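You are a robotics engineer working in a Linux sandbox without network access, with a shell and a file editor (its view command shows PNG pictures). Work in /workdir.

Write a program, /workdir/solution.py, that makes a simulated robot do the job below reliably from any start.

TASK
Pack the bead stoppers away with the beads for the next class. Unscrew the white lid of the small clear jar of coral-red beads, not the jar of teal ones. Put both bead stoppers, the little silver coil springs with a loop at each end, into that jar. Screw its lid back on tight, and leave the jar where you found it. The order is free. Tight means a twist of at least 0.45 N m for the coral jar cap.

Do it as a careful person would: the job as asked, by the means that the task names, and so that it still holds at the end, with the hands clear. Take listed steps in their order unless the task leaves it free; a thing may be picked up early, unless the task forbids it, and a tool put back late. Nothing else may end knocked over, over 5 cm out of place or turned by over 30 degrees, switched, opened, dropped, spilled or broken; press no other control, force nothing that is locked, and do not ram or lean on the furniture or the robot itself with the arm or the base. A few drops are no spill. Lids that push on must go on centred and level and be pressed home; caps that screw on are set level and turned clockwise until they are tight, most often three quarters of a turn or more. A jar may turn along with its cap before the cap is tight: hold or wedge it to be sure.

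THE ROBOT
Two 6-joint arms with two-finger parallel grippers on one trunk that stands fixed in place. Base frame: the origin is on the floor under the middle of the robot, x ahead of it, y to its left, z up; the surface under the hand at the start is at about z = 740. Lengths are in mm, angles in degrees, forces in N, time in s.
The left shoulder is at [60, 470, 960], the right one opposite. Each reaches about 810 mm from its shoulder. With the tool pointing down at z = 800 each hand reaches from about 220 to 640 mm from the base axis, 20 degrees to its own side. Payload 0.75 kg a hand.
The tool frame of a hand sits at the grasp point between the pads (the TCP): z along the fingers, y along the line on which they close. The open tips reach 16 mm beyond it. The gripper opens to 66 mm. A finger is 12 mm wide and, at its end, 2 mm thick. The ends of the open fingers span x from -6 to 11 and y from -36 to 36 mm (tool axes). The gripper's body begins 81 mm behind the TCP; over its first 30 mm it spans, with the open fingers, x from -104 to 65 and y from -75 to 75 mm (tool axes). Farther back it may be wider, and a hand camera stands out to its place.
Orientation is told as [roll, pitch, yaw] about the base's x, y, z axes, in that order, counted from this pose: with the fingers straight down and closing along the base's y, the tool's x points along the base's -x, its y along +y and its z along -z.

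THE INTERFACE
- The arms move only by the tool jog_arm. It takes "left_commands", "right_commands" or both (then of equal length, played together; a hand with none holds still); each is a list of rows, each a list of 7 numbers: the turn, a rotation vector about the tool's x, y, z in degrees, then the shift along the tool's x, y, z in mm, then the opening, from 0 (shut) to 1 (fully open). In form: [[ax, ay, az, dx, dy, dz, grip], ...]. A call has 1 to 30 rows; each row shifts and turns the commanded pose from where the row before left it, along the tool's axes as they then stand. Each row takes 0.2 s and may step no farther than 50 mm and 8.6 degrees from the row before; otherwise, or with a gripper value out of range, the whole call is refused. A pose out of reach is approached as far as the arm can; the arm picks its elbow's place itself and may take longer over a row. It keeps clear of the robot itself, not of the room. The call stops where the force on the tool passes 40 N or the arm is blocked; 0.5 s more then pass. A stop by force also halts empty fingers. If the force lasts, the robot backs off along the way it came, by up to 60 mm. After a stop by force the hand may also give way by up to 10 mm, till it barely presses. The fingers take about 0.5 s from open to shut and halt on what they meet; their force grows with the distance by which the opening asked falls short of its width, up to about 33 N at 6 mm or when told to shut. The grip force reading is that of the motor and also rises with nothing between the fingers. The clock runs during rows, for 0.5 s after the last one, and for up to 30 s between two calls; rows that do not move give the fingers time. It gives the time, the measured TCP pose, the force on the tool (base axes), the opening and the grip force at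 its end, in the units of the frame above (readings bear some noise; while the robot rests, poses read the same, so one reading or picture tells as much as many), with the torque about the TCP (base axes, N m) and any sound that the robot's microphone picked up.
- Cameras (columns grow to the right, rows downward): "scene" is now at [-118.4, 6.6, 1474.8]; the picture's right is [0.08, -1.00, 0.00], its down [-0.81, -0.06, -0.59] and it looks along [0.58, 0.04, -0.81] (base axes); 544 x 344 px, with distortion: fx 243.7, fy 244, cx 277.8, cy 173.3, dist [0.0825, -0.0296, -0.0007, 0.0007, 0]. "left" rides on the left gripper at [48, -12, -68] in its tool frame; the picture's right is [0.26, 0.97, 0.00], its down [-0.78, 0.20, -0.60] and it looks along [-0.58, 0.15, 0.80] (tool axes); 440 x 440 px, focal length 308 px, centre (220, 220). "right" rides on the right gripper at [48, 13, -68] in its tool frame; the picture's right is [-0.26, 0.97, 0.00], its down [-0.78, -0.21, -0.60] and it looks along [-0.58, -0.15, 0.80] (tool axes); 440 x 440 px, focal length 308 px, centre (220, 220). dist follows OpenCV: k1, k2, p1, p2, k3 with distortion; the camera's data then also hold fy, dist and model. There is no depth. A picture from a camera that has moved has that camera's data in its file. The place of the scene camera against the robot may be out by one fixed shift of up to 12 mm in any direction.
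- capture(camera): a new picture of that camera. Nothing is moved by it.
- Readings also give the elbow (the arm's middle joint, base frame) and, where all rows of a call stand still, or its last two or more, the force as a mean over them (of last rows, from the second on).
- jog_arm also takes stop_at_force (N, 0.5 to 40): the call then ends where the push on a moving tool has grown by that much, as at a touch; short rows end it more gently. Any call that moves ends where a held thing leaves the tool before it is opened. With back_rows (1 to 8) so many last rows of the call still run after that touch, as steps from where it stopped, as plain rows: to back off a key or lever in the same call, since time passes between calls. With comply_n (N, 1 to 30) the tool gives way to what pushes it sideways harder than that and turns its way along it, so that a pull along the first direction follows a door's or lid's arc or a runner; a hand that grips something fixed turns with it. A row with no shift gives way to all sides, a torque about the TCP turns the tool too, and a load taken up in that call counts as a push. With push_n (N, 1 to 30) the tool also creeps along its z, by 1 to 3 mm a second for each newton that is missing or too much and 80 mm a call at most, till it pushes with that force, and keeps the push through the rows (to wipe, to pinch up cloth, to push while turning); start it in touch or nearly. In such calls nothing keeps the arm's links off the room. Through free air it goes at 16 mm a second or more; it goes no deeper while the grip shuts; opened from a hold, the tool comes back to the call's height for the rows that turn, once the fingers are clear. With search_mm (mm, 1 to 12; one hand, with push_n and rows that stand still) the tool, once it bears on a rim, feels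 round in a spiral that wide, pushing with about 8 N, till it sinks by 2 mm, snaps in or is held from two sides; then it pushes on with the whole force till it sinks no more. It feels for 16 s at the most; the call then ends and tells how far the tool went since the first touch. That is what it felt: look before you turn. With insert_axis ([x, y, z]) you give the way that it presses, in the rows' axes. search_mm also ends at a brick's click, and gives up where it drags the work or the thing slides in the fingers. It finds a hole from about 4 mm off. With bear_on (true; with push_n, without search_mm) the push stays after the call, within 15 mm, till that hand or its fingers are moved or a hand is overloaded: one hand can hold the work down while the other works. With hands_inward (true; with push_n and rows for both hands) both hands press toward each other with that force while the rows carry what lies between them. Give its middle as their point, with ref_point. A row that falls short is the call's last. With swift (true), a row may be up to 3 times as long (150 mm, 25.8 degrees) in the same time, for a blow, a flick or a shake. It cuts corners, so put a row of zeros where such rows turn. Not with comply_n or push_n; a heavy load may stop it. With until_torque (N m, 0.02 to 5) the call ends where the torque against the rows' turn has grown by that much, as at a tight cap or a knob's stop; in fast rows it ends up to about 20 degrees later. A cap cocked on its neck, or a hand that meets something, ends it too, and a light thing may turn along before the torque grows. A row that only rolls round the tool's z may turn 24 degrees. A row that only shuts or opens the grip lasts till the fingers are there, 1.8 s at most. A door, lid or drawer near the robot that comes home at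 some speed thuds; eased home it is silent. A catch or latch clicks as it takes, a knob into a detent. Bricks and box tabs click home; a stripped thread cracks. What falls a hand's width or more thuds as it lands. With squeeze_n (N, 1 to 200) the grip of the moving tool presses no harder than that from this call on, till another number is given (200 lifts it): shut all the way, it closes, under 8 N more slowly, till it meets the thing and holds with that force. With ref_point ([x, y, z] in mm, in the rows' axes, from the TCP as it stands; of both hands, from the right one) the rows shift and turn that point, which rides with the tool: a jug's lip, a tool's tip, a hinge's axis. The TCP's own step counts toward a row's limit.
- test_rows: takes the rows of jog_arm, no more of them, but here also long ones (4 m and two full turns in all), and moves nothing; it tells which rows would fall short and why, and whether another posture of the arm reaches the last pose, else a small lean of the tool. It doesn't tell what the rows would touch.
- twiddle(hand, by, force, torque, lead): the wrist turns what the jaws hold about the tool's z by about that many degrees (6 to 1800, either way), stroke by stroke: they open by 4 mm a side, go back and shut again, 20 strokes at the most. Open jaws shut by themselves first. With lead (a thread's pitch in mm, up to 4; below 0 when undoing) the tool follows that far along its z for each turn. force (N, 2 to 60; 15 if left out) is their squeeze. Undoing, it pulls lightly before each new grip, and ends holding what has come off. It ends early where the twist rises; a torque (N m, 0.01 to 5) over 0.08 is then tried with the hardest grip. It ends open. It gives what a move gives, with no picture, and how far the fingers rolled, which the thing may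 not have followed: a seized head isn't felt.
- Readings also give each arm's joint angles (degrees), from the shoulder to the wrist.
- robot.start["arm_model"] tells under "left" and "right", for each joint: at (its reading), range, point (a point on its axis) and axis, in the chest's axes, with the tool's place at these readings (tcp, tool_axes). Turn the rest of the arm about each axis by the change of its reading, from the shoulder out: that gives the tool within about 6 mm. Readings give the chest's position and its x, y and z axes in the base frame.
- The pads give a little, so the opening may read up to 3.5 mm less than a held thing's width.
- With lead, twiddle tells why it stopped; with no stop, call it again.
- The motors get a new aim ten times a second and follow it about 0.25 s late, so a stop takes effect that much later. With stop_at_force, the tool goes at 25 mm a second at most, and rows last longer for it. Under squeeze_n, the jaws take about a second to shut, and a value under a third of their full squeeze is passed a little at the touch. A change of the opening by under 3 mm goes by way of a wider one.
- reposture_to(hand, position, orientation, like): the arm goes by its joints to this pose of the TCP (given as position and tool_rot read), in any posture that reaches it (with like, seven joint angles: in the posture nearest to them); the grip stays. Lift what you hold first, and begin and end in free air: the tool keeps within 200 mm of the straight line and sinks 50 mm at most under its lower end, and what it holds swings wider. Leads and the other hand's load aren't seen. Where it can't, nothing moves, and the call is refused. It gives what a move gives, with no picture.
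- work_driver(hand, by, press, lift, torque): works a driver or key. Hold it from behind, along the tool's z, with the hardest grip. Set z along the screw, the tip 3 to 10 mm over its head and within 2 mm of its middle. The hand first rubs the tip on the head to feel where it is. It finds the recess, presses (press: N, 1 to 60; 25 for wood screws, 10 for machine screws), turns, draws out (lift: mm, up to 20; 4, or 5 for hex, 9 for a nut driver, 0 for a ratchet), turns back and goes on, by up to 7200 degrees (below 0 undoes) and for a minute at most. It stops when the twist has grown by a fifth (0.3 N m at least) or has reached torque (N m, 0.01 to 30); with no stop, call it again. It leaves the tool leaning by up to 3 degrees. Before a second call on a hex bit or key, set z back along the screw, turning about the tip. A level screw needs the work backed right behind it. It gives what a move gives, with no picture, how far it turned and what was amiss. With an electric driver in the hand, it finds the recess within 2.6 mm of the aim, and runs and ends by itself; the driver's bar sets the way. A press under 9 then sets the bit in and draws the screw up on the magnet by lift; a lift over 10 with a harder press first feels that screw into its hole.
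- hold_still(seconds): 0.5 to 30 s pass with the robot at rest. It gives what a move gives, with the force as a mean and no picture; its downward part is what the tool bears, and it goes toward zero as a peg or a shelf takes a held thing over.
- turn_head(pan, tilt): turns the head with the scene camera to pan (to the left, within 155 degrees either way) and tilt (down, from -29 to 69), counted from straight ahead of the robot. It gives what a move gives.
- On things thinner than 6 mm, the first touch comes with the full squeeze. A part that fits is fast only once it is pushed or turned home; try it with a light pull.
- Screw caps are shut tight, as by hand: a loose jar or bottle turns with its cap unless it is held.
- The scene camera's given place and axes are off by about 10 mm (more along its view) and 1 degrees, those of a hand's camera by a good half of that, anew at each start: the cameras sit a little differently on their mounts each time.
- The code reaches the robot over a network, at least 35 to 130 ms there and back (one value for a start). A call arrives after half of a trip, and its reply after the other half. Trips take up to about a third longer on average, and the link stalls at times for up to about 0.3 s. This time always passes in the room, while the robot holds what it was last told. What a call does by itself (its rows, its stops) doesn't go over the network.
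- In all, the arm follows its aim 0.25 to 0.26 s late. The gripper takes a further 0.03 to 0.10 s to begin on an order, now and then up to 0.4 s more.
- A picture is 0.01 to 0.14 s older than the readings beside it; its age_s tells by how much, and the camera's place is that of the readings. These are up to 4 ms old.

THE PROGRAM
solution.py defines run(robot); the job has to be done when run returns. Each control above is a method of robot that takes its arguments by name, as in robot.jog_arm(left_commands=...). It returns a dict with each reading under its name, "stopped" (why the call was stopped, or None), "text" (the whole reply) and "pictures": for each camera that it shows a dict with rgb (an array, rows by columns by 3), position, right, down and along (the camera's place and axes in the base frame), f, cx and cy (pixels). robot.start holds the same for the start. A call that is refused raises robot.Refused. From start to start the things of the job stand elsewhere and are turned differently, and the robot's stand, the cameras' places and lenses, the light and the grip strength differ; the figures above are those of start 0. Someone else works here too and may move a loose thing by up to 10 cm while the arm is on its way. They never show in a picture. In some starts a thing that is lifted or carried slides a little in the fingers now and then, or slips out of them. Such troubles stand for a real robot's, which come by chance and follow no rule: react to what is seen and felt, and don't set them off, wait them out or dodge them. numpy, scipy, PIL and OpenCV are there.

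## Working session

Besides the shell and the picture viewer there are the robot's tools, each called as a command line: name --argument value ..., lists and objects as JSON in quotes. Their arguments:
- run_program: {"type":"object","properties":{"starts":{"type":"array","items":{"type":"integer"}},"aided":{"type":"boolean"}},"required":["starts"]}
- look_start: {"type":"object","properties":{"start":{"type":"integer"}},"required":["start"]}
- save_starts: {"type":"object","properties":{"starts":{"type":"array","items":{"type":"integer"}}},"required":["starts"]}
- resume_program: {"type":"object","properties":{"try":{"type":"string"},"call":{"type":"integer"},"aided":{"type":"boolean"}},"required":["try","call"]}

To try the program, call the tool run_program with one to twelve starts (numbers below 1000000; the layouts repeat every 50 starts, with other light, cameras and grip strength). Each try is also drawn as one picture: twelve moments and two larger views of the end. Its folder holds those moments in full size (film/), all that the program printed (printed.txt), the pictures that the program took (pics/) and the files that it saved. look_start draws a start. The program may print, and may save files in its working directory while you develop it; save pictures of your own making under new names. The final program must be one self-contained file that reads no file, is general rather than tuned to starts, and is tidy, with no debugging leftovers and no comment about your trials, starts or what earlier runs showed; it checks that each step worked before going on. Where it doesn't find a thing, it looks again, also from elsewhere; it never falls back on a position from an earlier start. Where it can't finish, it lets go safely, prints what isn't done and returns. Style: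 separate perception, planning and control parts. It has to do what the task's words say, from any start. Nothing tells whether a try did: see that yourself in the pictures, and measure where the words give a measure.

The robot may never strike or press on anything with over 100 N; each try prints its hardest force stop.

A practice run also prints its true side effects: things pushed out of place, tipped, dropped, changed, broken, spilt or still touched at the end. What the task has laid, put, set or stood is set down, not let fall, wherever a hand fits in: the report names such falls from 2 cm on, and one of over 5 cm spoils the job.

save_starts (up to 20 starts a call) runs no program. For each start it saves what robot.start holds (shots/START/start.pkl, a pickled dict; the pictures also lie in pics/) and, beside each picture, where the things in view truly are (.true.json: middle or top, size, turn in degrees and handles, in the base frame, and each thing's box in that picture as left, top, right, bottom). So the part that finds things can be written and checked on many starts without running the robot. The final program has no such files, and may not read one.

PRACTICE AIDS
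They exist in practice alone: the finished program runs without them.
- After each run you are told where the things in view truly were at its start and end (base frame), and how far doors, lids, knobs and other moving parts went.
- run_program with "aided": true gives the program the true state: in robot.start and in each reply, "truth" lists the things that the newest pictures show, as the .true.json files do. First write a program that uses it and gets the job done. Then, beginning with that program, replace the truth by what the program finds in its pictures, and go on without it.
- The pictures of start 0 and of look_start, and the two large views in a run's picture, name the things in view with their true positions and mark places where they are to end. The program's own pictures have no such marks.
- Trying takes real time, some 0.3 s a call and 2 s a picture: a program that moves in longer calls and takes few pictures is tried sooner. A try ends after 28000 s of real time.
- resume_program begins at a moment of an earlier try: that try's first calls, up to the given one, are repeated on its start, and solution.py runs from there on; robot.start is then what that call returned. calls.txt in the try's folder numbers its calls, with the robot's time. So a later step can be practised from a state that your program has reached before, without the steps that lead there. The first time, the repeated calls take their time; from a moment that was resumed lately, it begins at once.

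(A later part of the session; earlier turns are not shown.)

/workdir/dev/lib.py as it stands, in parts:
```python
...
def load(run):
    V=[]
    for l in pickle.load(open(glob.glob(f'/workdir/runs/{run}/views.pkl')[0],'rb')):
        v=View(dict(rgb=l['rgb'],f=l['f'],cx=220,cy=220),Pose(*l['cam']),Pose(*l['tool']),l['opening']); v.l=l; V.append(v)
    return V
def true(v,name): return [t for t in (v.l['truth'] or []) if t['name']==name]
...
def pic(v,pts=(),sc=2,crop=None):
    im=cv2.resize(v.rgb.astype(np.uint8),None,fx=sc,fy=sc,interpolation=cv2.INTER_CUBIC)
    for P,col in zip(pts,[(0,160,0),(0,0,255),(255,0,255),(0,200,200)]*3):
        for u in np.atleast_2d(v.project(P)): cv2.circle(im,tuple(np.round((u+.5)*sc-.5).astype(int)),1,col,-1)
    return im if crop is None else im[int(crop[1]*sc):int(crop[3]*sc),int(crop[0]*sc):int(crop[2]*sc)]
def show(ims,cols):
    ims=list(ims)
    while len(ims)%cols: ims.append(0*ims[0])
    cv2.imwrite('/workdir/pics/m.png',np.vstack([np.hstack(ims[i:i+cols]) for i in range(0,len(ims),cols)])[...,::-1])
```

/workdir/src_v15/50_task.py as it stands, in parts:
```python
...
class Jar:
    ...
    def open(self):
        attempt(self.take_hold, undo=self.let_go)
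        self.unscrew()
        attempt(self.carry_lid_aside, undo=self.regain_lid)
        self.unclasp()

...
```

```bash
cd /workdir && cat src/40_control.py; ls dev; cat dev/t_free.py | head -40
```

```text
# ---------------------------------------------------------------------------------------------------------------------
# Control
# ---------------------------------------------------------------------------------------------------------------------

class Rig:
    """The robot with its latest readings."""

    def __init__(self, robot):
        self.robot, self.reading = robot, dict(robot.start)

    def call(self, control, **arguments):
        reply = getattr(self.robot, control)(**arguments)
        self.reading.update({key: value for key, value in reply.items() if key != "pictures"})
        return reply

    def picture(self, camera):
        return self.call("capture", camera=camera)["pictures"][camera]

    def scene_view(self):
        picture = self.picture("scene")
        return View(picture, stated_camera(picture))


class Arm:
    """One arm with its gripper and camera.

    Friction holds each joint still until its aim is far enough ahead of it. The arm adds that lead to every move and
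    takes it back afterwards, so that the joints don't creep; it learns their sag as it goes. The hand's true attitude
    differs from the one that is read; lean is the turn between the two, as last measured by the camera.
    """

    ROW_SHIFT, ROW_TURN, ROWS = 45.0, 8.0, 30
    END_MARGINS = np.outer([1.0, 0.4, 1.0, 1.0, 1.0, 6.0], [1, -1])
    GREATEST_SAG = np.array([1.5, 5.0, 4.0, 2.0, 3.0, 2.0])

    def __init__(self, rig, side):
        self.rig, self.side = rig, side
        self.kinematics = Kinematics(rig.robot.start, side)
        self.lean, self.grip = np.eye(3), 1.0
        self.aim, self.sag = self.read_pose, np.zeros(6)
        self.sag_when_sure = self.sag           # kept while the commanded pose is only a guess; else None
        self.stated_mount = self.read_pose.inverse() @ stated_camera(rig.robot.start["pictures"][side])
        self.mount, self.rest_joints = None, self.joints

    def read(self, name):
        return self.rig.reading[f"{self.side}_{name}"]

    @property
    def read_pose(self):
        return Pose(self.read("position"), attitude(*self.read("tool_rot")))

    @property
    def pose(self):
        pose = self.read_pose
        return Pose(pose.p, self.lean @ pose.R)

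    @property
    def joints(self):
        return self.kinematics.inverse(self.read_pose, np.array(self.read("joint angles"))[self.kinematics.moving])

    @property
    def opening(self):
        return self.read("opening")

    @property
    def holding(self):
        return self.grip == 0 and self.opening > 4.5

    @property
    def twist(self):
        """The torque against a clockwise turn, as seen from above."""
        return self.read("ft_torque")[2]

    def as_read(self, pose):
        return Pose(pose.p, self.lean.T @ pose.R)

    def look(self):
        return View(self.rig.picture(self.side), self.pose @ self.mount, self.pose, self.opening)

    def look_at(self, point, distance):
        """A view of point from about that distance; None if the arm can't get there."""
        pose = plan_view(self.kinematics, self.mount, point, distance)
        if pose is None:
            return None
        self.swing(pose)
        return self.look()

    def level_by(self, lid):
        """Correct the hand's attitude by a lid that is known to be level; gives the lid in the corrected frame."""
        in_hand = lid.seen_from(self.pose)
        self.lean = turn_onto(lid.axis, UP) @ self.lean
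        return in_hand.carried_by(self.pose)

    def _dead_band(self):
        reach = np.linalg.norm((self.pose.p - self.kinematics.shoulder)[:2])
        return np.array([0.12, 0.5 + 0.001 * reach, 0.38, 0.12, 0.18, 0.08])

    def _rows(self, aims):
        """Rows through these aims, none of them longer than a row may be."""
        rows = []
        for aim in aims:
            start, spin = self.aim, turn_vector(aim.R @ self.aim.R.T)
            count = int(max(np.linalg.norm(aim.p - start.p) / self.ROW_SHIFT, np.linalg.norm(spin) / self.ROW_TURN)) + 1
            for share in np.arange(1, count + 1) / count:
                following = Pose(start.p + share * (aim.p - start.p), turn(share * spin) @ start.R)
                step = self.aim.inverse() @ following
                rows.append([*turn_vector(step.R), *step.p, self.grip])
                self.aim = following
        return rows

    def play(self, rows, **options):
        """Run rows; gives the reason if they ended early."""
        for first in range(0, len(rows), self.ROWS):
            batch = np.array(rows[first:first + self.ROWS], float).tolist()
            reply = self.rig.call("jog_arm", **{f"{self.side}_commands": batch}, **options)
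            stopped = reply["stopped"] or next((key for key in reply if "out of reach" in key), None)
            if stopped:
                self._guess_aim(self.read_pose)
                return stopped
        return None

    def _guess_aim(self, pose):
        self.aim = pose
        if self.sag_when_sure is None:
            self.sag_when_sure = self.sag

    def renew_aim(self):
        """After a touch or a stop the commanded pose is only roughly known. In free air, set it anew."""
        if self.sag_when_sure is not None:
            with contextlib.suppress(self.rig.robot.Refused):
                self.reposture(self.joints)

    def _aim_at(self, joints):
        return self.kinematics.forward(np.clip(joints, *(self.kinematics.limits + self.END_MARGINS).T))

    def _follow(self, path, pressing=False, **options):
        """Go through a list of joint angles, allowing for friction. Unless the move is to end pressing on something,
        relax afterwards and learn from where the joints come to rest."""
        band, aims, previous, way = self._dead_band(), [], self.joints, np.zeros(6)
        for joints in path:
            way = np.clip(way + (joints - previous) / 0.08, -1, 1)
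            aims.append(self._aim_at(joints + self.sag + band * way))
            previous = joints
        aims += [aims[-1]] * 2
        if pressing:
            return self.play(self._rows(aims), **options)
        stopped = self.play(self._rows(aims + [self._aim_at(previous + self.sag)]), **options)
        if not stopped:
            short = np.where(np.abs(way) > 0.99, previous - self.joints, 0.0)
            self.sag = np.clip(self.sag + 0.8 * short, -self.GREATEST_SAG, self.GREATEST_SAG)
        return stopped

    def move(self, target, step=25.0, **options):
        """Move along a straight line, by step mm a row."""
        start, target = self.read_pose, self.as_read(target)
        spin = turn_vector(target.R @ start.R.T)
        count = int(max(np.linalg.norm(target.p - start.p) / step, np.linalg.norm(spin) / 6.5)) + 1
        path = [self.joints]
        for share in np.arange(1, count + 1) / count:
            waypoint = Pose(start.p + share * (target.p - start.p), turn(share * spin) @ start.R)
            path.append(self.kinematics.inverse(waypoint, path[-1]))
        return self._follow(path[1:], **options)

    def reposture(self, joints):
        """Have the robot go to these joint angles by itself. Unlike rows, this always gets past a straight wrist, and
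        it leaves the commanded pose exactly known."""
        sag = self.sag if self.sag_when_sure is None else self.sag_when_sure
        pose, like = self._aim_at(joints + sag), np.array(self.read("joint angles"))
        like[self.kinematics.moving] = joints
        reply = self.rig.call("reposture_to", hand=self.side, position=pose.p.tolist(),
                              orientation=attitude_angles(pose.R).tolist(), like=like.tolist())
        self.aim, self.sag, self.sag_when_sure = pose, sag, None
        if reply["stopped"]:
            self._guess_aim(self.read_pose)

    def swing_joints(self, goal):
        """Move all joints together to goal. In a nearly straight arm friction alone can read as a push, so after a stop
        the arm goes on for as long as each try brings it nearer."""
        nearest = np.inf
        for _ in range(8):
            self.renew_aim()
            stopped = self._follow(self.kinematics.sweep(self.joints, goal))
            if not stopped:
                return
            if "out of reach" in stopped and abs(self.joints[4]) < 8:
                self.reposture(goal)
                return
            before, nearest = nearest, np.linalg.norm(goal - self.joints)
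            if nearest > before - 2.5:
                break
        raise Failure(f"the {self.side} arm is blocked")

    def swing(self, target):
        """Move by the joints into the arm's plain posture for target."""
        self.swing_joints(self.kinematics.posture(self.as_read(target)))

    def stand_aside(self, place):
        """Swing about the shoulder to this arm's own side of that place, out of the other hand's way."""
        shoulder, waist_axis = self.kinematics.shoulder, self.kinematics.axes[0]
        outward, offset = np.sign(shoulder[1]), (place - shoulder)[:2]
        swing = bearing(offset) + outward * np.degrees(250 / np.linalg.norm(offset)) - bearing(self.pose.p - shoulder)
        if outward * swing > 1:
            self.swing_joints(self.joints + [swing * waist_axis[2], 0, 0, 0, 0, 0])

    def rise(self, z=TRAVEL_Z):
        """Go straight up to that height, slowly at first."""
        if self.pose.p[2] < TABLE_Z + 50:
            self.move(self.pose.shifted(UP * 25), step=8)
        if self.pose.p[2] < z - 15:
            self.move(self.pose.shifted(UP * (z - self.pose.p[2])))

    def carry_low(self, target, jar):
        """Head for target close above the table, so that what slips doesn't fall far; rise if the jar is in the way."""
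        self.renew_aim()
        path = plan_low_way(self.kinematics, self.joints, self.as_read(target), jar)
        if path is None or self._follow(path):
            self.rise()

    def settle(self, target, within=1.2, step=25.0, tries=6):
        """Move straight to target and correct what is left; tells whether it came near."""
        stops = 0
        for _ in range(tries):
            miss = self.pose.inverse() @ target
            if stops > 1 or np.linalg.norm(miss.p) < within and np.linalg.norm(turn_vector(miss.R)) < 0.7 * within:
                break
            stops += bool(self.move(target, step))
        return np.linalg.norm(self.pose.p - target.p) < 2.5 * within

    def roll(self, angle, lead=0.0, pace=7.5, **options):
        """Turn the wrist about the tool's z, going along it by lead mm for each whole turn."""
        count = int(abs(angle) / pace) + 1
        step = Pose(UP * lead * angle / 360 / count, turn(UP * angle / count))
        for _ in range(count):
            self.aim = self.aim @ step
        return self.play([[0, 0, angle / count, *step.p, self.grip]] * count, **options)

    def touch_down(self, rows=5):
        """Creep straight down until the hand bears lightly on something."""
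        start = self.pose
        if not self.play([[0, 0, 0, 0, 0, 0, self.grip]] * rows, push_n=2.0, insert_axis=(-UP @ start.R).tolist()):
            self._guess_aim(self.aim.shifted(UP * (self.pose.p[2] - start.p[2] - 1.5)))

    def wipe(self, shift):
        """Move along the table, bearing lightly on it."""
        self.move(self.pose.shifted(shift), step=6, pressing=True, push_n=2.0, insert_axis=(-UP @ self.pose.R).tolist())
        self._guess_aim(self.read_pose)

    def feel_round(self, width, push):
        """Press along the tool's z and feel round in a spiral until what is held sinks in."""
        self.play([[0, 0, 0, 0, 0, 0, self.grip]] * 3, push_n=push, search_mm=width)
        self._guess_aim(self.read_pose)

    def set_grip(self, opening, **options):
        self.grip = float(np.clip(opening / FULL_OPENING, 0, 1))
        rows = [[0, 0, 0, 0, 0, 0, self.grip]] * 2
        if self.play(rows, **options):
            self.play(rows, **options)

    def shut_softly(self):
        """Close with little force, so that fingertips on the table don't jerk the hand; then squeeze."""
        for squeeze in (10.0, 200.0):
            self.set_grip(0, squeeze_n=squeeze)

    def calibrate_camera(self):
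        """Find where the camera truly sits on the hand, trying other backgrounds if need be."""
        picture = self.rig.robot.start["pictures"][self.side]
        for roll in (25, -50, 75, -100, None):
            self.mount = calibrate_mount(picture, self.stated_mount, FULL_OPENING)
            if self.mount is not None:
                return
            if roll is not None:
                self.set_grip(FULL_OPENING)
                self.roll(roll)
                picture = self.rig.picture(self.side)
        raise Failure(f"the {self.side} camera doesn't show its fingers")
bad.pkl
calls.py
cams.pkl
change.pkl
class.pkl
class2.pkl
close.pkl
close_feats.pkl
close_feats2.pkl
close_neg.pkl
close_new.pkl
crops.py
dbg.py
drop.pkl
ev.sh
exp1.py
exp2.py
exp3.py
exp4.py
far.pkl
far_14.pkl
far_new.pkl
far_old.pkl
fingerfit.py
fingerfit2.py
fric.pkl
layouts.pkl
lib.py
lidset.pkl
lidset2.pkl
mk_close.py
mk_drop.py
mk_far.py
mk_lidset.py
mk_lidset2.py
model30.py
mont.py
new_stoppers.py
pnp.py
probe_break.py
probe_close.py
probe_curve.py
probe_drops.py
probe_hand.py
probe_high.py
probe_lib.py
probe_none.py
probe_rake.py
probe_state.py
probe_up.py
sheet.py
st_rows.npy
t1.py
t2.py
t3.py
t4.py
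t5.py
t6.py
t_197.py
t_204.py
t_a.py
t_ac.py
t_b.py
t_bead.py
t_c.py
t_c90.py
t_cap.py
t_cap2.py
t_cap3.py
t_carry.py
t_change.py
t_change2.py
t_change_data.py
t_class.py
t_class2.py
t_cover.py
t_cover2.py
t_cover3.py
t_d.py
t_d1.py
t_d2.py
t_d3.py
t_depth.py
t_depth2.py
t_drop.py
t_e.py
t_edge.py
t_edge2.py
t_f.py
t_f1.py
t_f2.py
t_f3.py
t_f4.py
t_f5.py
t_f6.py
t_find.py
t_free.py
t_free2.py
t_fric.py
t_fric2.py
t_fric3.py
t_fric4.py
t_hand.py
t_hard.py
t_id.py
t_land.py
t_layouts.py
t_lidall.py
t_liddrop.py
t_lids.py
t_lidset.py
t_low.py
t_low2.py
t_low3.py
t_n1.py
t_n2.py
t_n3.py
t_n4.py
t_n5.py
t_n6.py
t_n7.py
t_n8.py
t_near.py
t_over.py
t_peek.py
t_pinch.py
t_pinch2.py
t_plan.py
t_press.py
t_rake.py
t_reachmap.py
t_rel.py
t_relay.py
t_retry.py
t_scene.py
t_settle.sh
t_side.py
t_sing.py
t_st.py
t_st2.py
t_st3.py
t_st4.py
t_sweep.py
t_trk.py
t_trk2.py
t_trk3.py
t_v.py
t_wind.py
t_x.py
trace.py
trk.pkl
trk3.out
trk_new.pkl
vw.py
from lib import *
import re
from multiprocessing import Pool
from collections import Counter
L=pickle.load(open('layouts.pkl','rb'))
S=pickle.load(open('/workdir/shots/0/start.pkl','rb')); K={s:Kinematics(S,s) for s in ('left','right')}
land=[]
for f in sorted(glob.glob('/workdir/runs/06[0-8]_start*/trace.txt')):
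    for m in re.finditer(r'OUTCOME drop \d \(\[(.*?)\], (-?\d+)',open(f).read()):
        p=np.array(m[1].split(','),float)
        if p[2]>-100 and np.linalg.norm(p[:2])<115: land.append((tuple(p[:2]),float(m[2])))
land=sorted(set(land)); rng=np.random.default_rng(0)
cases=[]
for p,h in land:
    for k in range(2):
        j=np.r_[np.array(L[int(rng.choice(list(L)))][0])[:2],869.5]; cases.append((j,Stopper(np.r_[j[:2]+p,744.6],h)))
def one(c):
    j,s=c
    for name,f in (('pick',plan_pick),('rake',plan_rake)):
        for side in ('left','right'):
            if f(K[side],s,j) is not None: return name+side
    return None
if __name__=='__main__':
    print(len(land))
    with Pool(2) as P: R=P.map(one,cases)
    print(Counter(R))
    bad=[(j,s.centre,s.heading) for (j,s),r in zip(cases,R) if r is None]
    pickle.dump(bad,open('bad.pkl','wb'))
    for j,c,h in bad: print(j[:2],(c-j)[:2],h)
```

```bash
cd /workdir && for d in runs/068_start* runs/072_start*; do grep -H '!!' $d/trace.txt | grep -v -E "reposture|held thing" | cut -c1-260; done; grep -H -v "moved 0" runs/068_start*/printed.txt runs/072_start*/printed.txt | grep drop; echo; awk '/## DROP 3/,/## OUTCOME drop 4/' runs/072_start0/trace.txt | cut -c1-200 | head -60; cat dev/probe_high.py
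```

```text
runs/068_start37/trace.txt:   !! left 181.1 stopped in row 6 (left hand): the force on the tool passed its limit at 40 N (the readings F[-7.7, 11.1, -3.5] T[-0.15, -0.23, 0.09] q[ 55.   52.7  34.8   7.5  74.2 -52.3]
runs/072_start15/trace.txt:   !! left 129.1 stopped in row 2 (left hand): the force on the tool passed its limit at 40 N (the readings F[-5.6, 4.4, 1.4] T[-0.23, -0.2, 0.02] q[ 40.9  34.3 102.6  -3.5  40.8  40.1]
runs/072_start43/trace.txt:   !! left 160.2 left hand out of reach, approached as far as the arm can F[13.6, -14.7, -2.1] T[0.19, 0.25, -0.03] q[65.8 47.7 88.9  3.1 -0.  -1.3]
runs/072_start0/printed.txt:drop 4 [] LOST views 36+17 jar moved 9
runs/072_start15/printed.txt:drop 2 ([-29, 52, -91], 85, 0) left views 28+13 jar moved 5
runs/072_start43/printed.txt:drop 4 ([-40, 66, -91], -83, 0) left views 41+4 jar moved 1

## DROP 3 [ 307.9 -102.7  937.5]
292 note st[ 305.9 -106.9  744.6] h296 r15 s0.165 op 66.2/66.0 v32  
292 centre_in [ 335.8 -159.2  870.9] op 66.2/66.0 v32  
   l settle<4.0 n2 miss[ 0.  -0.6  0.5] q[42.  81.6] 
   track st[312.  -99.6 756. ] h298 r15 s0.163 [-3.1 -8.6 58.5] v33
   l settle<2.0 n3 miss[-0.3  0.6 -0.8] q[46.1 77.8] 
   track st[314.1 -99.5 753.9] h118 r195 s0.142 [-3.6 -0.6 37.5] v34
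   l settle<1.5 n1 miss[0.5 0.6 0.6] q[48.6 75.1] 
   track st[314.5 -99.6 755.4] h298 r15 s0.142 [-3.3  1.6 23. ] v35
   l settle<1.4 n0 miss[ 0.1  0.8 -0.9] q[48.6 75.1] 
322 come_down  op 25.5/66.0 v35  
325 pinch st[314.5 -99.6 755.4] h298 r15 s0.142 op 8.4/66.0 v35  
328 pick mid[-0.5  0.   9.7] op 8.3/66.0 v35  ead jar[349, -151, 836]y-90t0 jar cap[349, -151, 869]y-90t0 stopper[322, -94, 786]y-60t4
328 try_for mid[-0.5  0.   9.7] op 8.3/66.0 v35  
328 fetch mid[-0.5  0.   9.7] op 8.3/66.0 v35  
## OUTCOME drop 3 ([-27, 56, -91], -61, 0) left views 32+4 jar moved 0
    reposture left 328.5 -> 329.3 moved [ 0.  -0.   0.1 -0.1 -0.1  0.1]
   low way NONE [311.1 -93.5 802.9]
   ## left opening 8.3 -> 29.2 at 341.7 pos [344.1, -144.6, 950.1]
   ## sound 341.7 ['heard: thud, thud']
## DROP 4 [ 307.9 -102.7  937.5]
347 note  op 66.1/66.0 v36  
351 note  op 66.1/66.0 v37  
356 note  op 66.1/66.0 v38  
360 note  op 66.1/66.0 v39  
364 note  op 66.1/66.0 v40  
369 note  op 66.1/66.0 v41  
372 note  op 66.1/66.0 v42  
376 note  op 66.1/66.0 v43  
384 note  op 66.1/66.0 v44  
389 note  op 66.1/66.0 v45  
389 fetch  op 66.1/66.0 v45  
405 note  op 66.1/66.0 v46  
410 note  op 66.1/66.0 v47  
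414 note  op 66.1/66.0 v48  
421 note  op 66.1/66.0 v49  
427 note  op 66.1/66.0 v50  
434 note  op 66.1/66.0 v51  
438 note  op 66.1/66.0 v52  
438 fetch  op 66.1/66.0 v52  
438 pass_over False op 66.1/66.0 v52  
## OUTCOME drop 4 [] LOST views 36+17 jar moved 9


_IGNORE = []
_fs = find_stoppers
def find_stoppers(view, centre, half_width, least_score):
    found = _fs(view, centre, half_width, least_score)
    return [s for s in found if all(np.linalg.norm((s.centre - p)[:2]) > 42 for p in _IGNORE)]
def _drop_on_way(arm, jar, rng):
    arm.renew_aim()
    target = jar.front_pose
    if rng.random() < 0.5:
        path = plan_low_way(arm.kinematics, arm.joints, arm.as_read(target), jar.centre)
        if path is None:
            arm.rise(); path = arm.kinematics.sweep(arm.joints, arm.kinematics.posture(arm.as_read(target)))
        k = max(0, len(path) - int(rng.integers(1, 4)))
    else:
        arm.carry_low(target, jar.centre); arm.swing(target)
        over = Pose.placing(COIL_IN_HAND, jar.mouth.centre + UP * 62, facing(arm.kinematics, jar.centre, jar.release_pitch))
        path = arm.kinematics.sweep(arm.joints, arm.kinematics.posture(arm.as_read(over)))
        k = int(rng.integers(0, 2))
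    play = arm.play
    def opened(rows, **o):
        rows = [list(r) for r in rows]
        for r in rows[k:]: r[6] = 0.45
        return play(rows, **o)
    arm.play = opened
    try: arm._follow(path)
    finally: del arm.play
    arm.set_grip(FULL_OPENING); arm.rise()
    return jar.front_pose.p
def _seen(v0):
    return [t for l in LOG[v0:] for t in l['truth'] or [] if 'stopper' in t['name'] and all(np.linalg.norm((np.array(t['centre']) - p)[:2]) > 3 for p in _IGNORE)]
def _do(job):
    left, right, jar = job.left, job.right, job.jar; rig = jar.rig
    for arm in (left, right):
        arm.renew_aim(); arm.calibrate_camera()
    job.packer.note(left.look(), half_width=220)
    attempt(jar.take_hold, undo=jar.let_go); jar.let_go(); right.stand_aside(jar.centre)
    true_jar = lambda: np.array([t['centre'] for l in LOG for t in l['truth'] or [] if t['name'] == 'coral bead jar'][-1])
    rng = np.random.default_rng(int(jar.centre[0] * 1000))
    load = job.packer.fetch()
    firsts = [np.array(t['centre']) for t in _seen(0)]
    _IGNORE[:] = [p for p in firsts if np.linalg.norm((p - left.pose.p)[:2]) > 25][:1]
    spare = list(_IGNORE)
    for n in range(DROPS):
        if load is None: break
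        at = _drop_on_way(left, jar, rng)
        for p in (job.packer, job.helper): p.hints, p.examined, p.given_up, p.misjudged = [], [], [], None
        v0, j0 = len(LOG), true_jar()
        note('## DROP', n, at)
        left.swing(jar.front_pose)
        job.packer.hints = [np.r_[at[:2], 744.7]]
        load, how = job.packer.fetch(), 'left'
        if load is None:
            how = 'right'
            if job.pass_over(): load = job.packer.fetch()
        seen = _seen(v0)
        line = f"drop {n} {seen and ((np.array(seen[0]['centre']) - j0).round().astype(int).tolist(), int(seen[0]['yaw']), seen[0]['tilt'])} {how if load is not None else 'LOST'} views {v0}+{len(LOG) - v0} jar moved {np.linalg.norm(true_jar() - j0):.0f}"
        note('## OUTCOME', line); print(line)
        if load is None and spare:
            _IGNORE[:] = [np.array(seen[-1]['centre'])] if seen else []
            right.swing_joints(right.rest_joints)
            job.packer.hints, job.packer.given_up, spare = spare, [], []
            load = job.packer.fetch()
DROPS = 7
Job.do = _do
```

```bash
cd /workdir/dev && python3 - <<'E'
from lib import *
for run,lo,hi in (('072_start0',33,58),('072_start15',26,43)):
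    V=load(run); print(run)
    for i in range(lo,hi):
        v=V[i]; j=true(v,'coral bead jar'); b=true(v,'acrylic block')
        print(i,v.l['side'],v.l['time'],v.tool.p,[ (t['centre'],t['yaw']) for t in j],[(t['centre'],t['yaw']) for t in b],[t['centre'] for t in true(v,'spring bead stopper')])
E
cd ..; awk '/## DROP 2/,/## OUTCOME drop 2/' runs/072_start15/trace.txt | grep -v -E "try_for" | cut -c1-190 | head -60; grep -B8 -A3 '40 N' runs/072_start15/trace.txt | cut -c1-190;  grep -B8 -A3 '40 N' runs/068_start37/trace.txt | cut -c1-190
```

```text
072_start0
33 left 305.6 [288.3 -81.7 807.3] [([349.0, -151.0, 836.0], -90.0)] [([350.0, -150.0, 770.0], -90.0)] [[322.0, -95.0, 745.0]]
34 left 314.1 [303.7 -87.4 788.1] [([349.0, -151.0, 836.0], -90.0)] [([350.0, -150.0, 770.0], -90.0)] [[322.0, -95.0, 745.0]]
35 left 317.4 [310.1 -92.2 777.1] [([349.0, -151.0, 836.0], -90.0)] [([350.0, -150.0, 770.0], -90.0)] [[322.0, -95.0, 745.0]]
36 left 347.0 [270.8 -49.6 923.2] [([349.0, -151.0, 836.0], -90.0)] [([350.0, -150.0, 770.0], -90.0)] [[439.0, 37.0, 745.0]]
37 left 350.8 [243.8 -59.7 918.1] [([349.0, -151.0, 836.0], -90.0)] [([350.0, -150.0, 770.0], -90.0)] []
38 left 355.5 [366.8 -41.9 902. ] [([349.0, -151.0, 836.0], -90.0)] [([350.0, -150.0, 770.0], -90.0)] [[439.0, 37.0, 745.0]]
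39 left 360.0 [465.4  46.9 922.1] [([349.0, -151.0, 836.0], -90.0)] [([350.0, -150.0, 770.0], -90.0)] [[439.0, 37.0, 745.0]]
40 left 364.0 [386.   72.8 919.9] [([349.0, -151.0, 836.0], -90.0)] [([350.0, -150.0, 770.0], -90.0)] [[439.0, 37.0, 745.0]]
41 left 368.7 [265.1  36.4 931.3] [([349.0, -151.0, 836.0], -90.0)] [([350.0, -150.0, 770.0], -90.0)] [[439.0, 37.0, 745.0]]
42 left 372.2 [279.1 183.2 930.5] [([349.0, -151.0, 836.0], -90.0)] [([350.0, -150.0, 770.0], -90.0)] [[439.0, 37.0, 745.0]]
43 left 376.2 [435.  183.9 933.4] [([349.0, -151.0, 836.0], -90.0)] [([350.0, -150.0, 770.0], -90.0)] []
44 left 384.4 [ 335.3 -130.7  900.5] [([349.0, -151.0, 836.0], -90.0)] [([350.0, -150.0, 770.0], -90.0)] []
45 left 388.9 [ 221.4 -143.7  896. ] [([340.0, -154.0, 836.0], -78.0)] [([350.0, -150.0, 770.0], -90.0)] []
46 right 404.7 [ 456.2 -357.5  915.8] [([340.0, -154.0, 836.0], -78.0)] [([350.0, -150.0, 770.0], -90.0)] []
47 right 409.6 [ 292.8 -358.2  917.1] [([340.0, -154.0, 836.0], -78.0)] [([350.0, -150.0, 770.0], -90.0)] []
48 right 414.3 [ 283.1 -203.   917. ] [([340.0, -154.0, 836.0], -78.0)] [([350.0, -150.0, 770.0], -90.0)] [[439.0, 37.0, 745.0]]
49 right 421.1 [278.9 -41.2 914.4] [([340.0, -154.0, 836.0], -78.0)] [([350.0, -150.0, 770.0], -90.0)] [[439.0, 37.0, 745.0]]
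50 right 427.4 [411.6 -73.4 902.9] [([340.0, -154.0, 836.0], -78.0)] [([350.0, -150.0, 770.0], -90.0)] [[439.0, 37.0, 745.0]]
51 right 433.5 [456.8 -51.  903.3] [([340.0, -154.0, 836.0], -78.0)] [([350.0, -150.0, 770.0], -90.0)] [[439.0, 37.0, 745.0]]
52 right 438.4 [ 449.3 -197.4  920.2] [([340.0, -154.0, 836.0], -78.0)] [([350.0, -150.0, 770.0], -90.0)] []
53 left 450.8 [394.4  64.8 927.5] [([340.0, -154.0, 836.0], -78.0)] [([350.0, -150.0, 770.0], -90.0)] [[439.0, 37.0, 745.0]]
54 left 458.2 [426.4  28.5 815.5] [([340.0, -154.0, 836.0], -78.0)] [([350.0, -150.0, 770.0], -90.0)] [[439.0, 37.0, 745.0]]
55 left 466.6 [431.5  35.  793.8] [([340.0, -154.0, 836.0], -78.0)] [([350.0, -150.0, 770.0], -90.0)] [[439.0, 37.0, 745.0]]
56 left 474.6 [432.6  32.5 780.7] [([340.0, -154.0, 836.0], -78.0)] [([350.0, -150.0, 770.0], -90.0)] [[439.0, 37.0, 745.0]]
57 left 508.2 [268.3 -50.  926.8] [([340.0, -154.0, 836.0], -78.0)] [([350.0, -150.0, 770.0], -90.0)] [[310.0, -94.0, 745.0]]
072_start15
26 left 209.9 [351.9 -27.2 784.5] [([400.0, -100.0, 836.0], -90.0)] [([400.0, -100.0, 770.0], -90.0)] [[374.0, -25.0, 745.0]]
27 left 213.0 [356.8 -32.3 776.2] [([400.0, -100.0, 836.0], -90.0)] [([400.0, -100.0, 770.0], -90.0)] [[374.0, -25.0, 745.0]]
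28 left 240.5 [318.3  -8.4 939.3] [([400.0, -100.0, 836.0], -90.0)] [([400.0, -100.0, 770.0], -90.0)] [[371.0, -48.0, 745.0]]
29 left 248.7 [371.7 -24.2 805.8] [([400.0, -100.0, 836.0], -90.0)] [([400.0, -100.0, 770.0], -90.0)] [[371.0, -48.0, 745.0]]
30 left 255.6 [363.8 -35.4 778.6] [([400.0, -100.0, 836.0], -90.0)] [([400.0, -100.0, 770.0], -90.0)] [[371.0, -48.0, 745.0]]
31 left 260.2 [363.9 -42.7 768.4] [([400.0, -100.0, 836.0], -90.0)] [([400.0, -100.0, 770.0], -90.0)] [[371.0, -48.0, 745.0]]
32 left 285.8 [316.3   0.3 929.3] [([402.0, -105.0, 836.0], -86.0)] [([402.0, -108.0, 770.0], -83.0)] [[369.0, -63.0, 745.0]]
33 left 290.4 [315.6 -14.  929.5] [([402.0, -105.0, 836.0], -86.0)] [([402.0, -108.0, 770.0], -83.0)] [[369.0, -63.0, 745.0]]
34 left 294.9 [315.4 -13.3 926.4] [([402.0, -105.0, 836.0], -86.0)] [([402.0, -108.0, 770.0], -83.0)] [[369.0, -63.0, 745.0]]
35 left 299.6 [287.5  -7.9 930.9] [([402.0, -105.0, 836.0], -86.0)] [([402.0, -108.0, 770.0], -83.0)] [[369.0, -63.0, 745.0]]
36 left 303.9 [407.6   6.7 921. ] [([402.0, -105.0, 836.0], -86.0)] [([402.0, -108.0, 770.0], -83.0)] [[369.0, -63.0, 745.0]]
37 left 308.1 [433.8 122.7 932.3] [([402.0, -105.0, 836.0], -86.0)] [([402.0, -108.0, 770.0], -83.0)] [[421.0, 141.0, 745.0]]
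38 left 319.1 [427.6 137.6 815. ] [([402.0, -105.0, 836.0], -86.0)] [([402.0, -108.0, 770.0], -83.0)] [[421.0, 141.0, 745.0]]
39 left 328.8 [422.3 137.5 785.2] [([402.0, -105.0, 836.0], -86.0)] [([402.0, -108.0, 770.0], -83.0)] [[421.0, 141.0, 745.0]]
40 left 337.1 [421.5 134.7 776. ] [([402.0, -105.0, 836.0], -86.0)] [([402.0, -108.0, 770.0], -83.0)] [[421.0, 141.0, 745.0]]
41 left 366.6 [315.7  -5.1 936.7] [([402.0, -105.0, 836.0], -86.0)] [([402.0, -108.0, 770.0], -83.0)] [[369.0, -62.0, 745.0], [402.0, -34.0, 745.0]]
42 left 374.7 [391.2 -19.2 807.2] [([402.0, -105.0, 836.0], -86.0)] [([402.0, -108.0, 770.0], -83.0)] [[369.0, -62.0, 745.0], [402.0, -34.0, 745.0]]
## DROP 2 [360.6 -52.1 945.5]
240 note st[370.4 -59.2 744.6] h82 r15 s0.166 op 66.0/65.7 v28  
240 centre_in [ 394.1 -110.1  869.1] op 66.0/65.7 v28  
   l settle<4.0 n1 miss[ 0.7 -0.1  1.7] q[41.2 87.6] 
   track st[365.3 -48.6 744.6] h82 r15 s0.193 [19.7 -8.7 62.6] v29
   l settle<2.0 n2 miss[-1.5  0.1  0.5] q[45.2 86.1] 
   track st[364.6 -48.1 744.6] h82 r15 s0.218 [12.6 -0.6 34. ] v30
   l settle<1.5 n2 miss[-0.5 -0.  -0.6] q[47.4 83.9] 
   track st[364.8 -44.6 747. ] h82 r15 s0.199 [12.4 -0.8 17.5] v31
   l settle<1.4 n4 miss[ 1.4 -1.8  2.3] q[46.6 84.4] 
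271 come_down  op 25.4/65.7 v31  
   ## left opening 14.0 -> 13.1 at 274.4 pos [368.5, -42.5, 756.3]
274 pinch st[364.8 -44.6 747. ] h82 r15 s0.199 op 13.1/65.7 v31  
   !! left 275.7 stopped in row 4 (left hand): the held thing left the tool; the commanded pose is now the  F[-5.9, 7.3, 5.8] T[0.06, 0.03, -0.18] q[ 51.6  47.6  83.5  60.8  25.9 -99.5]
   ## left opening 13.1 -> 0.1 at 275.7 pos [369.7, -43.5, 770.9]
281 pick  op 65.9/65.7 v31  ead jar[402, -105, 836]y-86t0 jar cap[402, -105, 869]y-86t0 stopper[369, -63, 745]y91t0
    reposture left 281.1 -> 282.0 moved [ 0.  -0.   0.1 -0.  -0.1  0. ]
286 note st[367.1 -73.6 744.6] h90 r15 s0.148 op 65.9/65.7 v32  
286 centre_in [ 394.8 -115.6  869.1] op 65.9/65.7 v32  
286 rake [367.1 -73.6 744.6] op 65.9/65.7 v32  
290 note st[367.9 -73.5 744.6] h90 r15 s0.157 op 65.9/65.7 v33  
290 centre_in [ 395.5 -115.9  869.1] op 65.9/65.7 v33  
290 rake [367.9 -73.5 744.6] op 65.9/65.7 v33  
295 note st[367.6 -73.7 744.6] h90 r15 s0.165 op 65.9/65.7 v34  
295 centre_in [ 395.  -116.2  869.1] op 65.9/65.7 v34  
295 rake [367.6 -73.7 744.6] op 65.9/65.7 v34  
300 note  op 65.9/65.7 v35  
304 note  op 65.9/65.7 v36  
308 note st[423.  138.  744.6] h218 r195 s0.144 op 65.9/65.7 v37  
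308 centre_in [398.9 -95.5 869.1] op 65.9/65.7 v37  
   l settle<4.0 n3 miss[ 2.5 -2.  -1. ] q[36.4 84. ] 
   track st[420.7 134.1 751.5] h36 r15 s0.176 [ 7.7  1.8 63.5] v38
   l settle<2.0 n4 miss[-0.6  1.8 -3.7] q[39.3 85.2] 
   track st[420.  132.7 750.6] h35 r15 s0.171 [ 4.7 -2.7 34.6] v39
   l settle<1.5 n4 miss[-0.6  0.5  0. ] q[40.4 85.1] 
   track st[420.5 132.4 748.5] h35 r15 s0.169 [ 2.1 -1.4 27.5] v40
   l settle<1.4 n3 miss[-0.2  1.  -0.8] q[40.9 84.9] 
346 come_down  op 25.7/65.7 v40  
   ## left opening 18.0 -> 14.4 at 353.1 pos [422.1, 134.5, 755.8]
353 pinch st[420.5 132.4 748.5] h35 r15 s0.169 op 14.4/65.7 v40  
357 pick mid[ 2.5 -0.  11.4] op 14.4/65.7 v40  ead jar[402, -105, 836]y-86t0 jar cap[402, -105, 869]y-86t0 stopper[423, 139, 793]y38t1
357 fetch mid[ 2.5 -0.  11.4] op 14.4/65.7 v40  
## OUTCOME drop 2 ([-29, 52, -91], 85, 0) left views 28+13 jar moved 5
   l settle<4.0 n1 miss[-0.8  0.1  1.6] q[ 18.5 115.5] 
   track st[383.2 191.5 750. ] h356 r15 s0.201 [-36.6 -32.9  67.8] v17
   l settle<2.0 n1 miss[ 0.6 -0.4 -1.7] q[ 29.9 103.2] 
   track st[387.5 190.6 749.7] h356 r15 s0.177 [-1.  -0.3 36. ] v18
   l settle<1.5 n1 miss[ 0.1  0.2 -0.9] q[ 31.7 102.7] 
   track st[388.5 191.1 746.3] h356 r15 s0.170 [ 1.7  0.4 27.9] v19
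   l settle<1.4 n1 miss[ 0.2 -0.1 -0.4] q[ 32.2 102.6] 
122 come_down  op 25.2/65.7 v19  
   !! left 129.1 stopped in row 2 (left hand): the force on the tool passed its limit at 40 N (the readings F[-5.6, 4.4, 1.4] T[-0.23, -0.2, 0.02] q[ 40.9  34.3 102.6  -3.5  40.8  40.1]
   ## left opening 17.9 -> 14.2 at 129.1 pos [391.3, 193.8, 755.9]
130 pinch st[388.5 191.1 746.3] h356 r15 s0.170 op 14.2/65.7 v19  
134 pick mid[ 2.6 -0.  11.4] op 14.2/65.7 v19  ead jar[400, -100, 836]y-90t0 jar cap[400, -100, 869]y-90t0 stopper[393, 195, 796]y0t1 stopper[421, 141, 745]y39t0
173 pinch st[408.7 -62.3 745.1] h236 r15 s0.178 op 8.6/66.2 v23  
   ## left opening 8.6 -> 7.9 at 174.9 pos [409.8, -63.7, 780.8]
176 pick mid[ 4.3 -0.  10.2] op 7.9/66.2 v23  ead jar[450, -151, 836]y-90t0 jar cap[450, -151, 869]y-90t0 stopper[412, -64, 784]y-123t5
176 try_for mid[ 4.3 -0.  10.2] op 7.9/66.2 v23  
176 fetch mid[ 4.3 -0.  10.2] op 7.9/66.2 v23  
## OUTCOME drop 0 ([-39, 85, -91], -122, 0) left views 20+4 jar moved 0
    reposture left 176.3 -> 177.1 moved [-0.  -0.1  0.1  0.1 -0.1 -0.1]
   low way NONE [407.4 -59.9 797.2]
   !! left 181.1 stopped in row 6 (left hand): the force on the tool passed its limit at 40 N (the readings F[-7.7, 11.1, -3.5] T[-0.15, -0.23, 0.09] q[ 55.   52.7  34.8   7.5  74.2 -52.3]
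   ## sound 183.3 ['heard: thud']
## DROP 1 [403.8 -74.3 924.7]
    reposture left 183.3 -> 184.1 moved [ 0.  -0.1 -0.2  0.  -0.2  0. ]
```

```bash
cd /workdir && sed -n 75,192p src/10_head.py; cd dev && python3 - <<'E'
from lib import *
C=pickle.load(open('../runs/072_start0/calls.pkl','rb'))
for i,c in enumerate(C):
    r=c['reply']
    if 370<r['time']<392: print(i,c['control'],r['time'],[ (k,len(v)) for k,v in c['args'].items() if 'commands' in k],r['left_position'],r['left_tool_rot'],r['left_joint angles'],r['left_ft_force'],r['stopped'])
V=load('072_start0'); show([pic(V[i],sc=1) for i in (43,44,45)],3)
E
```

```text
def turn_onto(a, b):
    """The smallest rotation that takes direction a to direction b."""
    normal = np.cross(a, b)
    return turn(normal / (np.linalg.norm(normal) + 1e-12) * angle_between(a, b))


def bearing(v):
    return np.degrees(np.arctan2(v[1], v[0]))


def wrapped(angle, period=360.0):
    return (angle + period / 2) % period - period / 2


class Pose:
    """A place p and axes R (as columns)."""

    def __init__(self, p, R):
        self.p, self.R = np.array(p, float), np.array(R, float)

    def __matmul__(self, other):
        return Pose(self.outward(other.p), self.R @ other.R)

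    def inverse(self):
        return Pose(-self.R.T @ self.p, self.R.T)

    def outward(self, points):
        return np.asarray(points, float) @ self.R.T + self.p

    def inward(self, points):
        return (np.asarray(points, float) - self.p) @ self.R

    def shifted(self, shift):
        return Pose(self.p + shift, self.R)

    def advanced(self, distance):
        return self.shifted(self.R[:, 2] * distance)

    def rolled(self, angle):
        return Pose(self.p, self.R @ turn(UP * angle))

    @classmethod
    def placing(cls, local_point, target, R):
        """The pose with axes R that has its local_point at target."""
        return cls(target - R @ np.asarray(local_point, float), R)


class Kinematics:
    """Forward and inverse kinematics of one arm, from the robot's own description."""

    TURN_WEIGHT = 3.0                   # mm that count as much as one degree
    FOREARM_WEIGHT = np.array([0, 0, 0, 0.2, 0, 0])     # keeps the forearm from whirling when the wrist is straight

    def __init__(self, start, side):
        model = start["arm_model"][side]
        chest = Pose(start["chest position"], np.array(start["chest axes"]).T)
        self.moving = [i for i, (low, high) in enumerate(model["range"]) if high > low]
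        self.zero = np.array(model["at"])[self.moving]
        self.limits = np.array(model["range"])[self.moving]
        self.points = chest.outward(np.array(model["point"])[self.moving])
        self.axes = unit(np.array(model["axis"])[self.moving] @ chest.R.T)
        self.tool = chest @ Pose(model["tcp"], turn(turn_vector(np.array(model["tool_axes"]).T)))
        self.shoulder, elbow, wrist = self.points[[1, 2, 4]]
        self.arm_length = np.linalg.norm(elbow - self.shoulder) + np.linalg.norm(wrist - elbow)
        self.hand_length = np.linalg.norm(self.tool.p - wrist)

    def forward(self, joints):
        return self._pose_and_jacobian(joints)[0]

    def _pose_and_jacobian(self, joints):
        link, points, axes = Pose(np.zeros(3), np.eye(3)), [], []
        for point, axis, R in zip(self.points, self.axes, turn(self.axes * (joints - self.zero)[:, None])):
            points.append(link.outward(point))
            axes.append(link.R @ axis)
            link = link @ Pose(point - R @ point, R)
        pose, axes = link @ self.tool, np.array(axes)
        return pose, np.vstack([np.radians(np.cross(axes, pose.p - np.array(points))).T, self.TURN_WEIGHT * axes.T])

    def inverse(self, target, seed):
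        """The joint angles for target that are nearest to seed."""
        joints = np.array(seed, float)
        unrolled = joints - np.clip(joints, -20, 20)
        for _ in range(80):
            pose, jacobian = self._pose_and_jacobian(joints)
            error = np.r_[target.p - pose.p, self.TURN_WEIGHT * turn_vector(target.R @ pose.R.T)]
            step = np.linalg.solve(jacobian.T @ jacobian + np.diag(self.FOREARM_WEIGHT ** 2 + 0.05),
                                   jacobian.T @ error - self.FOREARM_WEIGHT ** 2 * (joints - unrolled))
            joints += step * min(1.0, 12 / (np.abs(step).max() + 1e-9))
            if np.abs(step).max() < 0.003:
                break
        return joints

    def posture(self, target):
        """The joint angles for target with the elbow up and the forearm unrolled."""
        waist = self.zero[0] + self.axes[0][2] * wrapped(
            bearing(target.p - self.shoulder) - bearing(self.points[4] - self.shoulder))
        seeds = ([waist, 35, 90, 0, wrist, roll] for wrist, roll in itertools.product((60, -50), (0, 110, -110)))
        found = [self.inverse(target, seed) for seed in seeds]
        found = [np.r_[q[:3], wrapped(q[3:])] for q in found]
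        costs = [abs(q[3]) + 20 * np.linalg.norm(self.forward(q).p - target.p) + 500 * (q[2] < 12) for q in found]
        return found[int(np.argmin(costs))]

    def sweep(self, start, goal, height_power=1):
        """Joint angles from start to goal, such that the tool's distance from the waist changes evenly, and its height
        with that power of the share of the way."""
        def spot(pose):
            return np.array([np.linalg.norm((pose.p - self.shoulder)[:2]), pose.p[2]])

        here, there = self.forward(start), self.forward(goal)
        count = int(max(np.abs(goal - start).max() / 6, np.linalg.norm((there.p - here.p) * [1, 1, height_power]) / 28,
                        np.linalg.norm(turn_vector(there.R @ here.R.T)) / 6)) + 1
        path = []
        for share in np.arange(1, count) / count:
            joints = start + share * (goal - start)
            pose = self.forward(joints)
            out, up = spot(here) + share ** np.array([1, height_power]) * (spot(there) - spot(here)) - spot(pose)
            path.append(self.inverse(pose.shifted(unit((pose.p - self.shoulder) * [1, 1, 0]) * out + UP * up), joints))
        return path + [goal]
159 jog_arm 372.2 [('left_commands', 9)] [279.1, 183.2, 930.5] [0.6, 17.9, -50.2] [52.6, 16.7, 0.0, 94.7, 0.1, 86.6, 2.2] [2.1, -4.0, -2.1] None
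160 jog_arm 376.2 [('left_commands', 10)] [435.0, 183.9, 933.4] [0.2, 17.9, -35.6] [37.2, 38.9, 0.0, 57.4, 0.3, 101.6, 1.5] [-7.3, 4.6, -0.5] None
161 jog_arm 380.7 [('right_commands', 9)] [435.2, 183.7, 933.4] [0.2, 17.8, -35.6] [37.2, 38.9, 0.0, 57.3, 0.3, 101.6, 1.5] [-3.9, 3.2, -0.3] None
162 jog_arm 384.4 [('left_commands', 15)] [335.3, -130.7, 900.5] [1.6, -31.2, -64.6] [66.1, 47.4, 0.0, 51.7, -3.1, 49.8, 3.3] [4.8, -9.6, 3.0] None
163 jog_arm 388.9 [('left_commands', 8)] [221.4, -143.7, 896.0] [1.3, -26.0, -74.4] [75.9, 44.4, 0.0, 56.5, -2.5, 53.2, 2.8] [0.8, -8.4, -0.7] None
```

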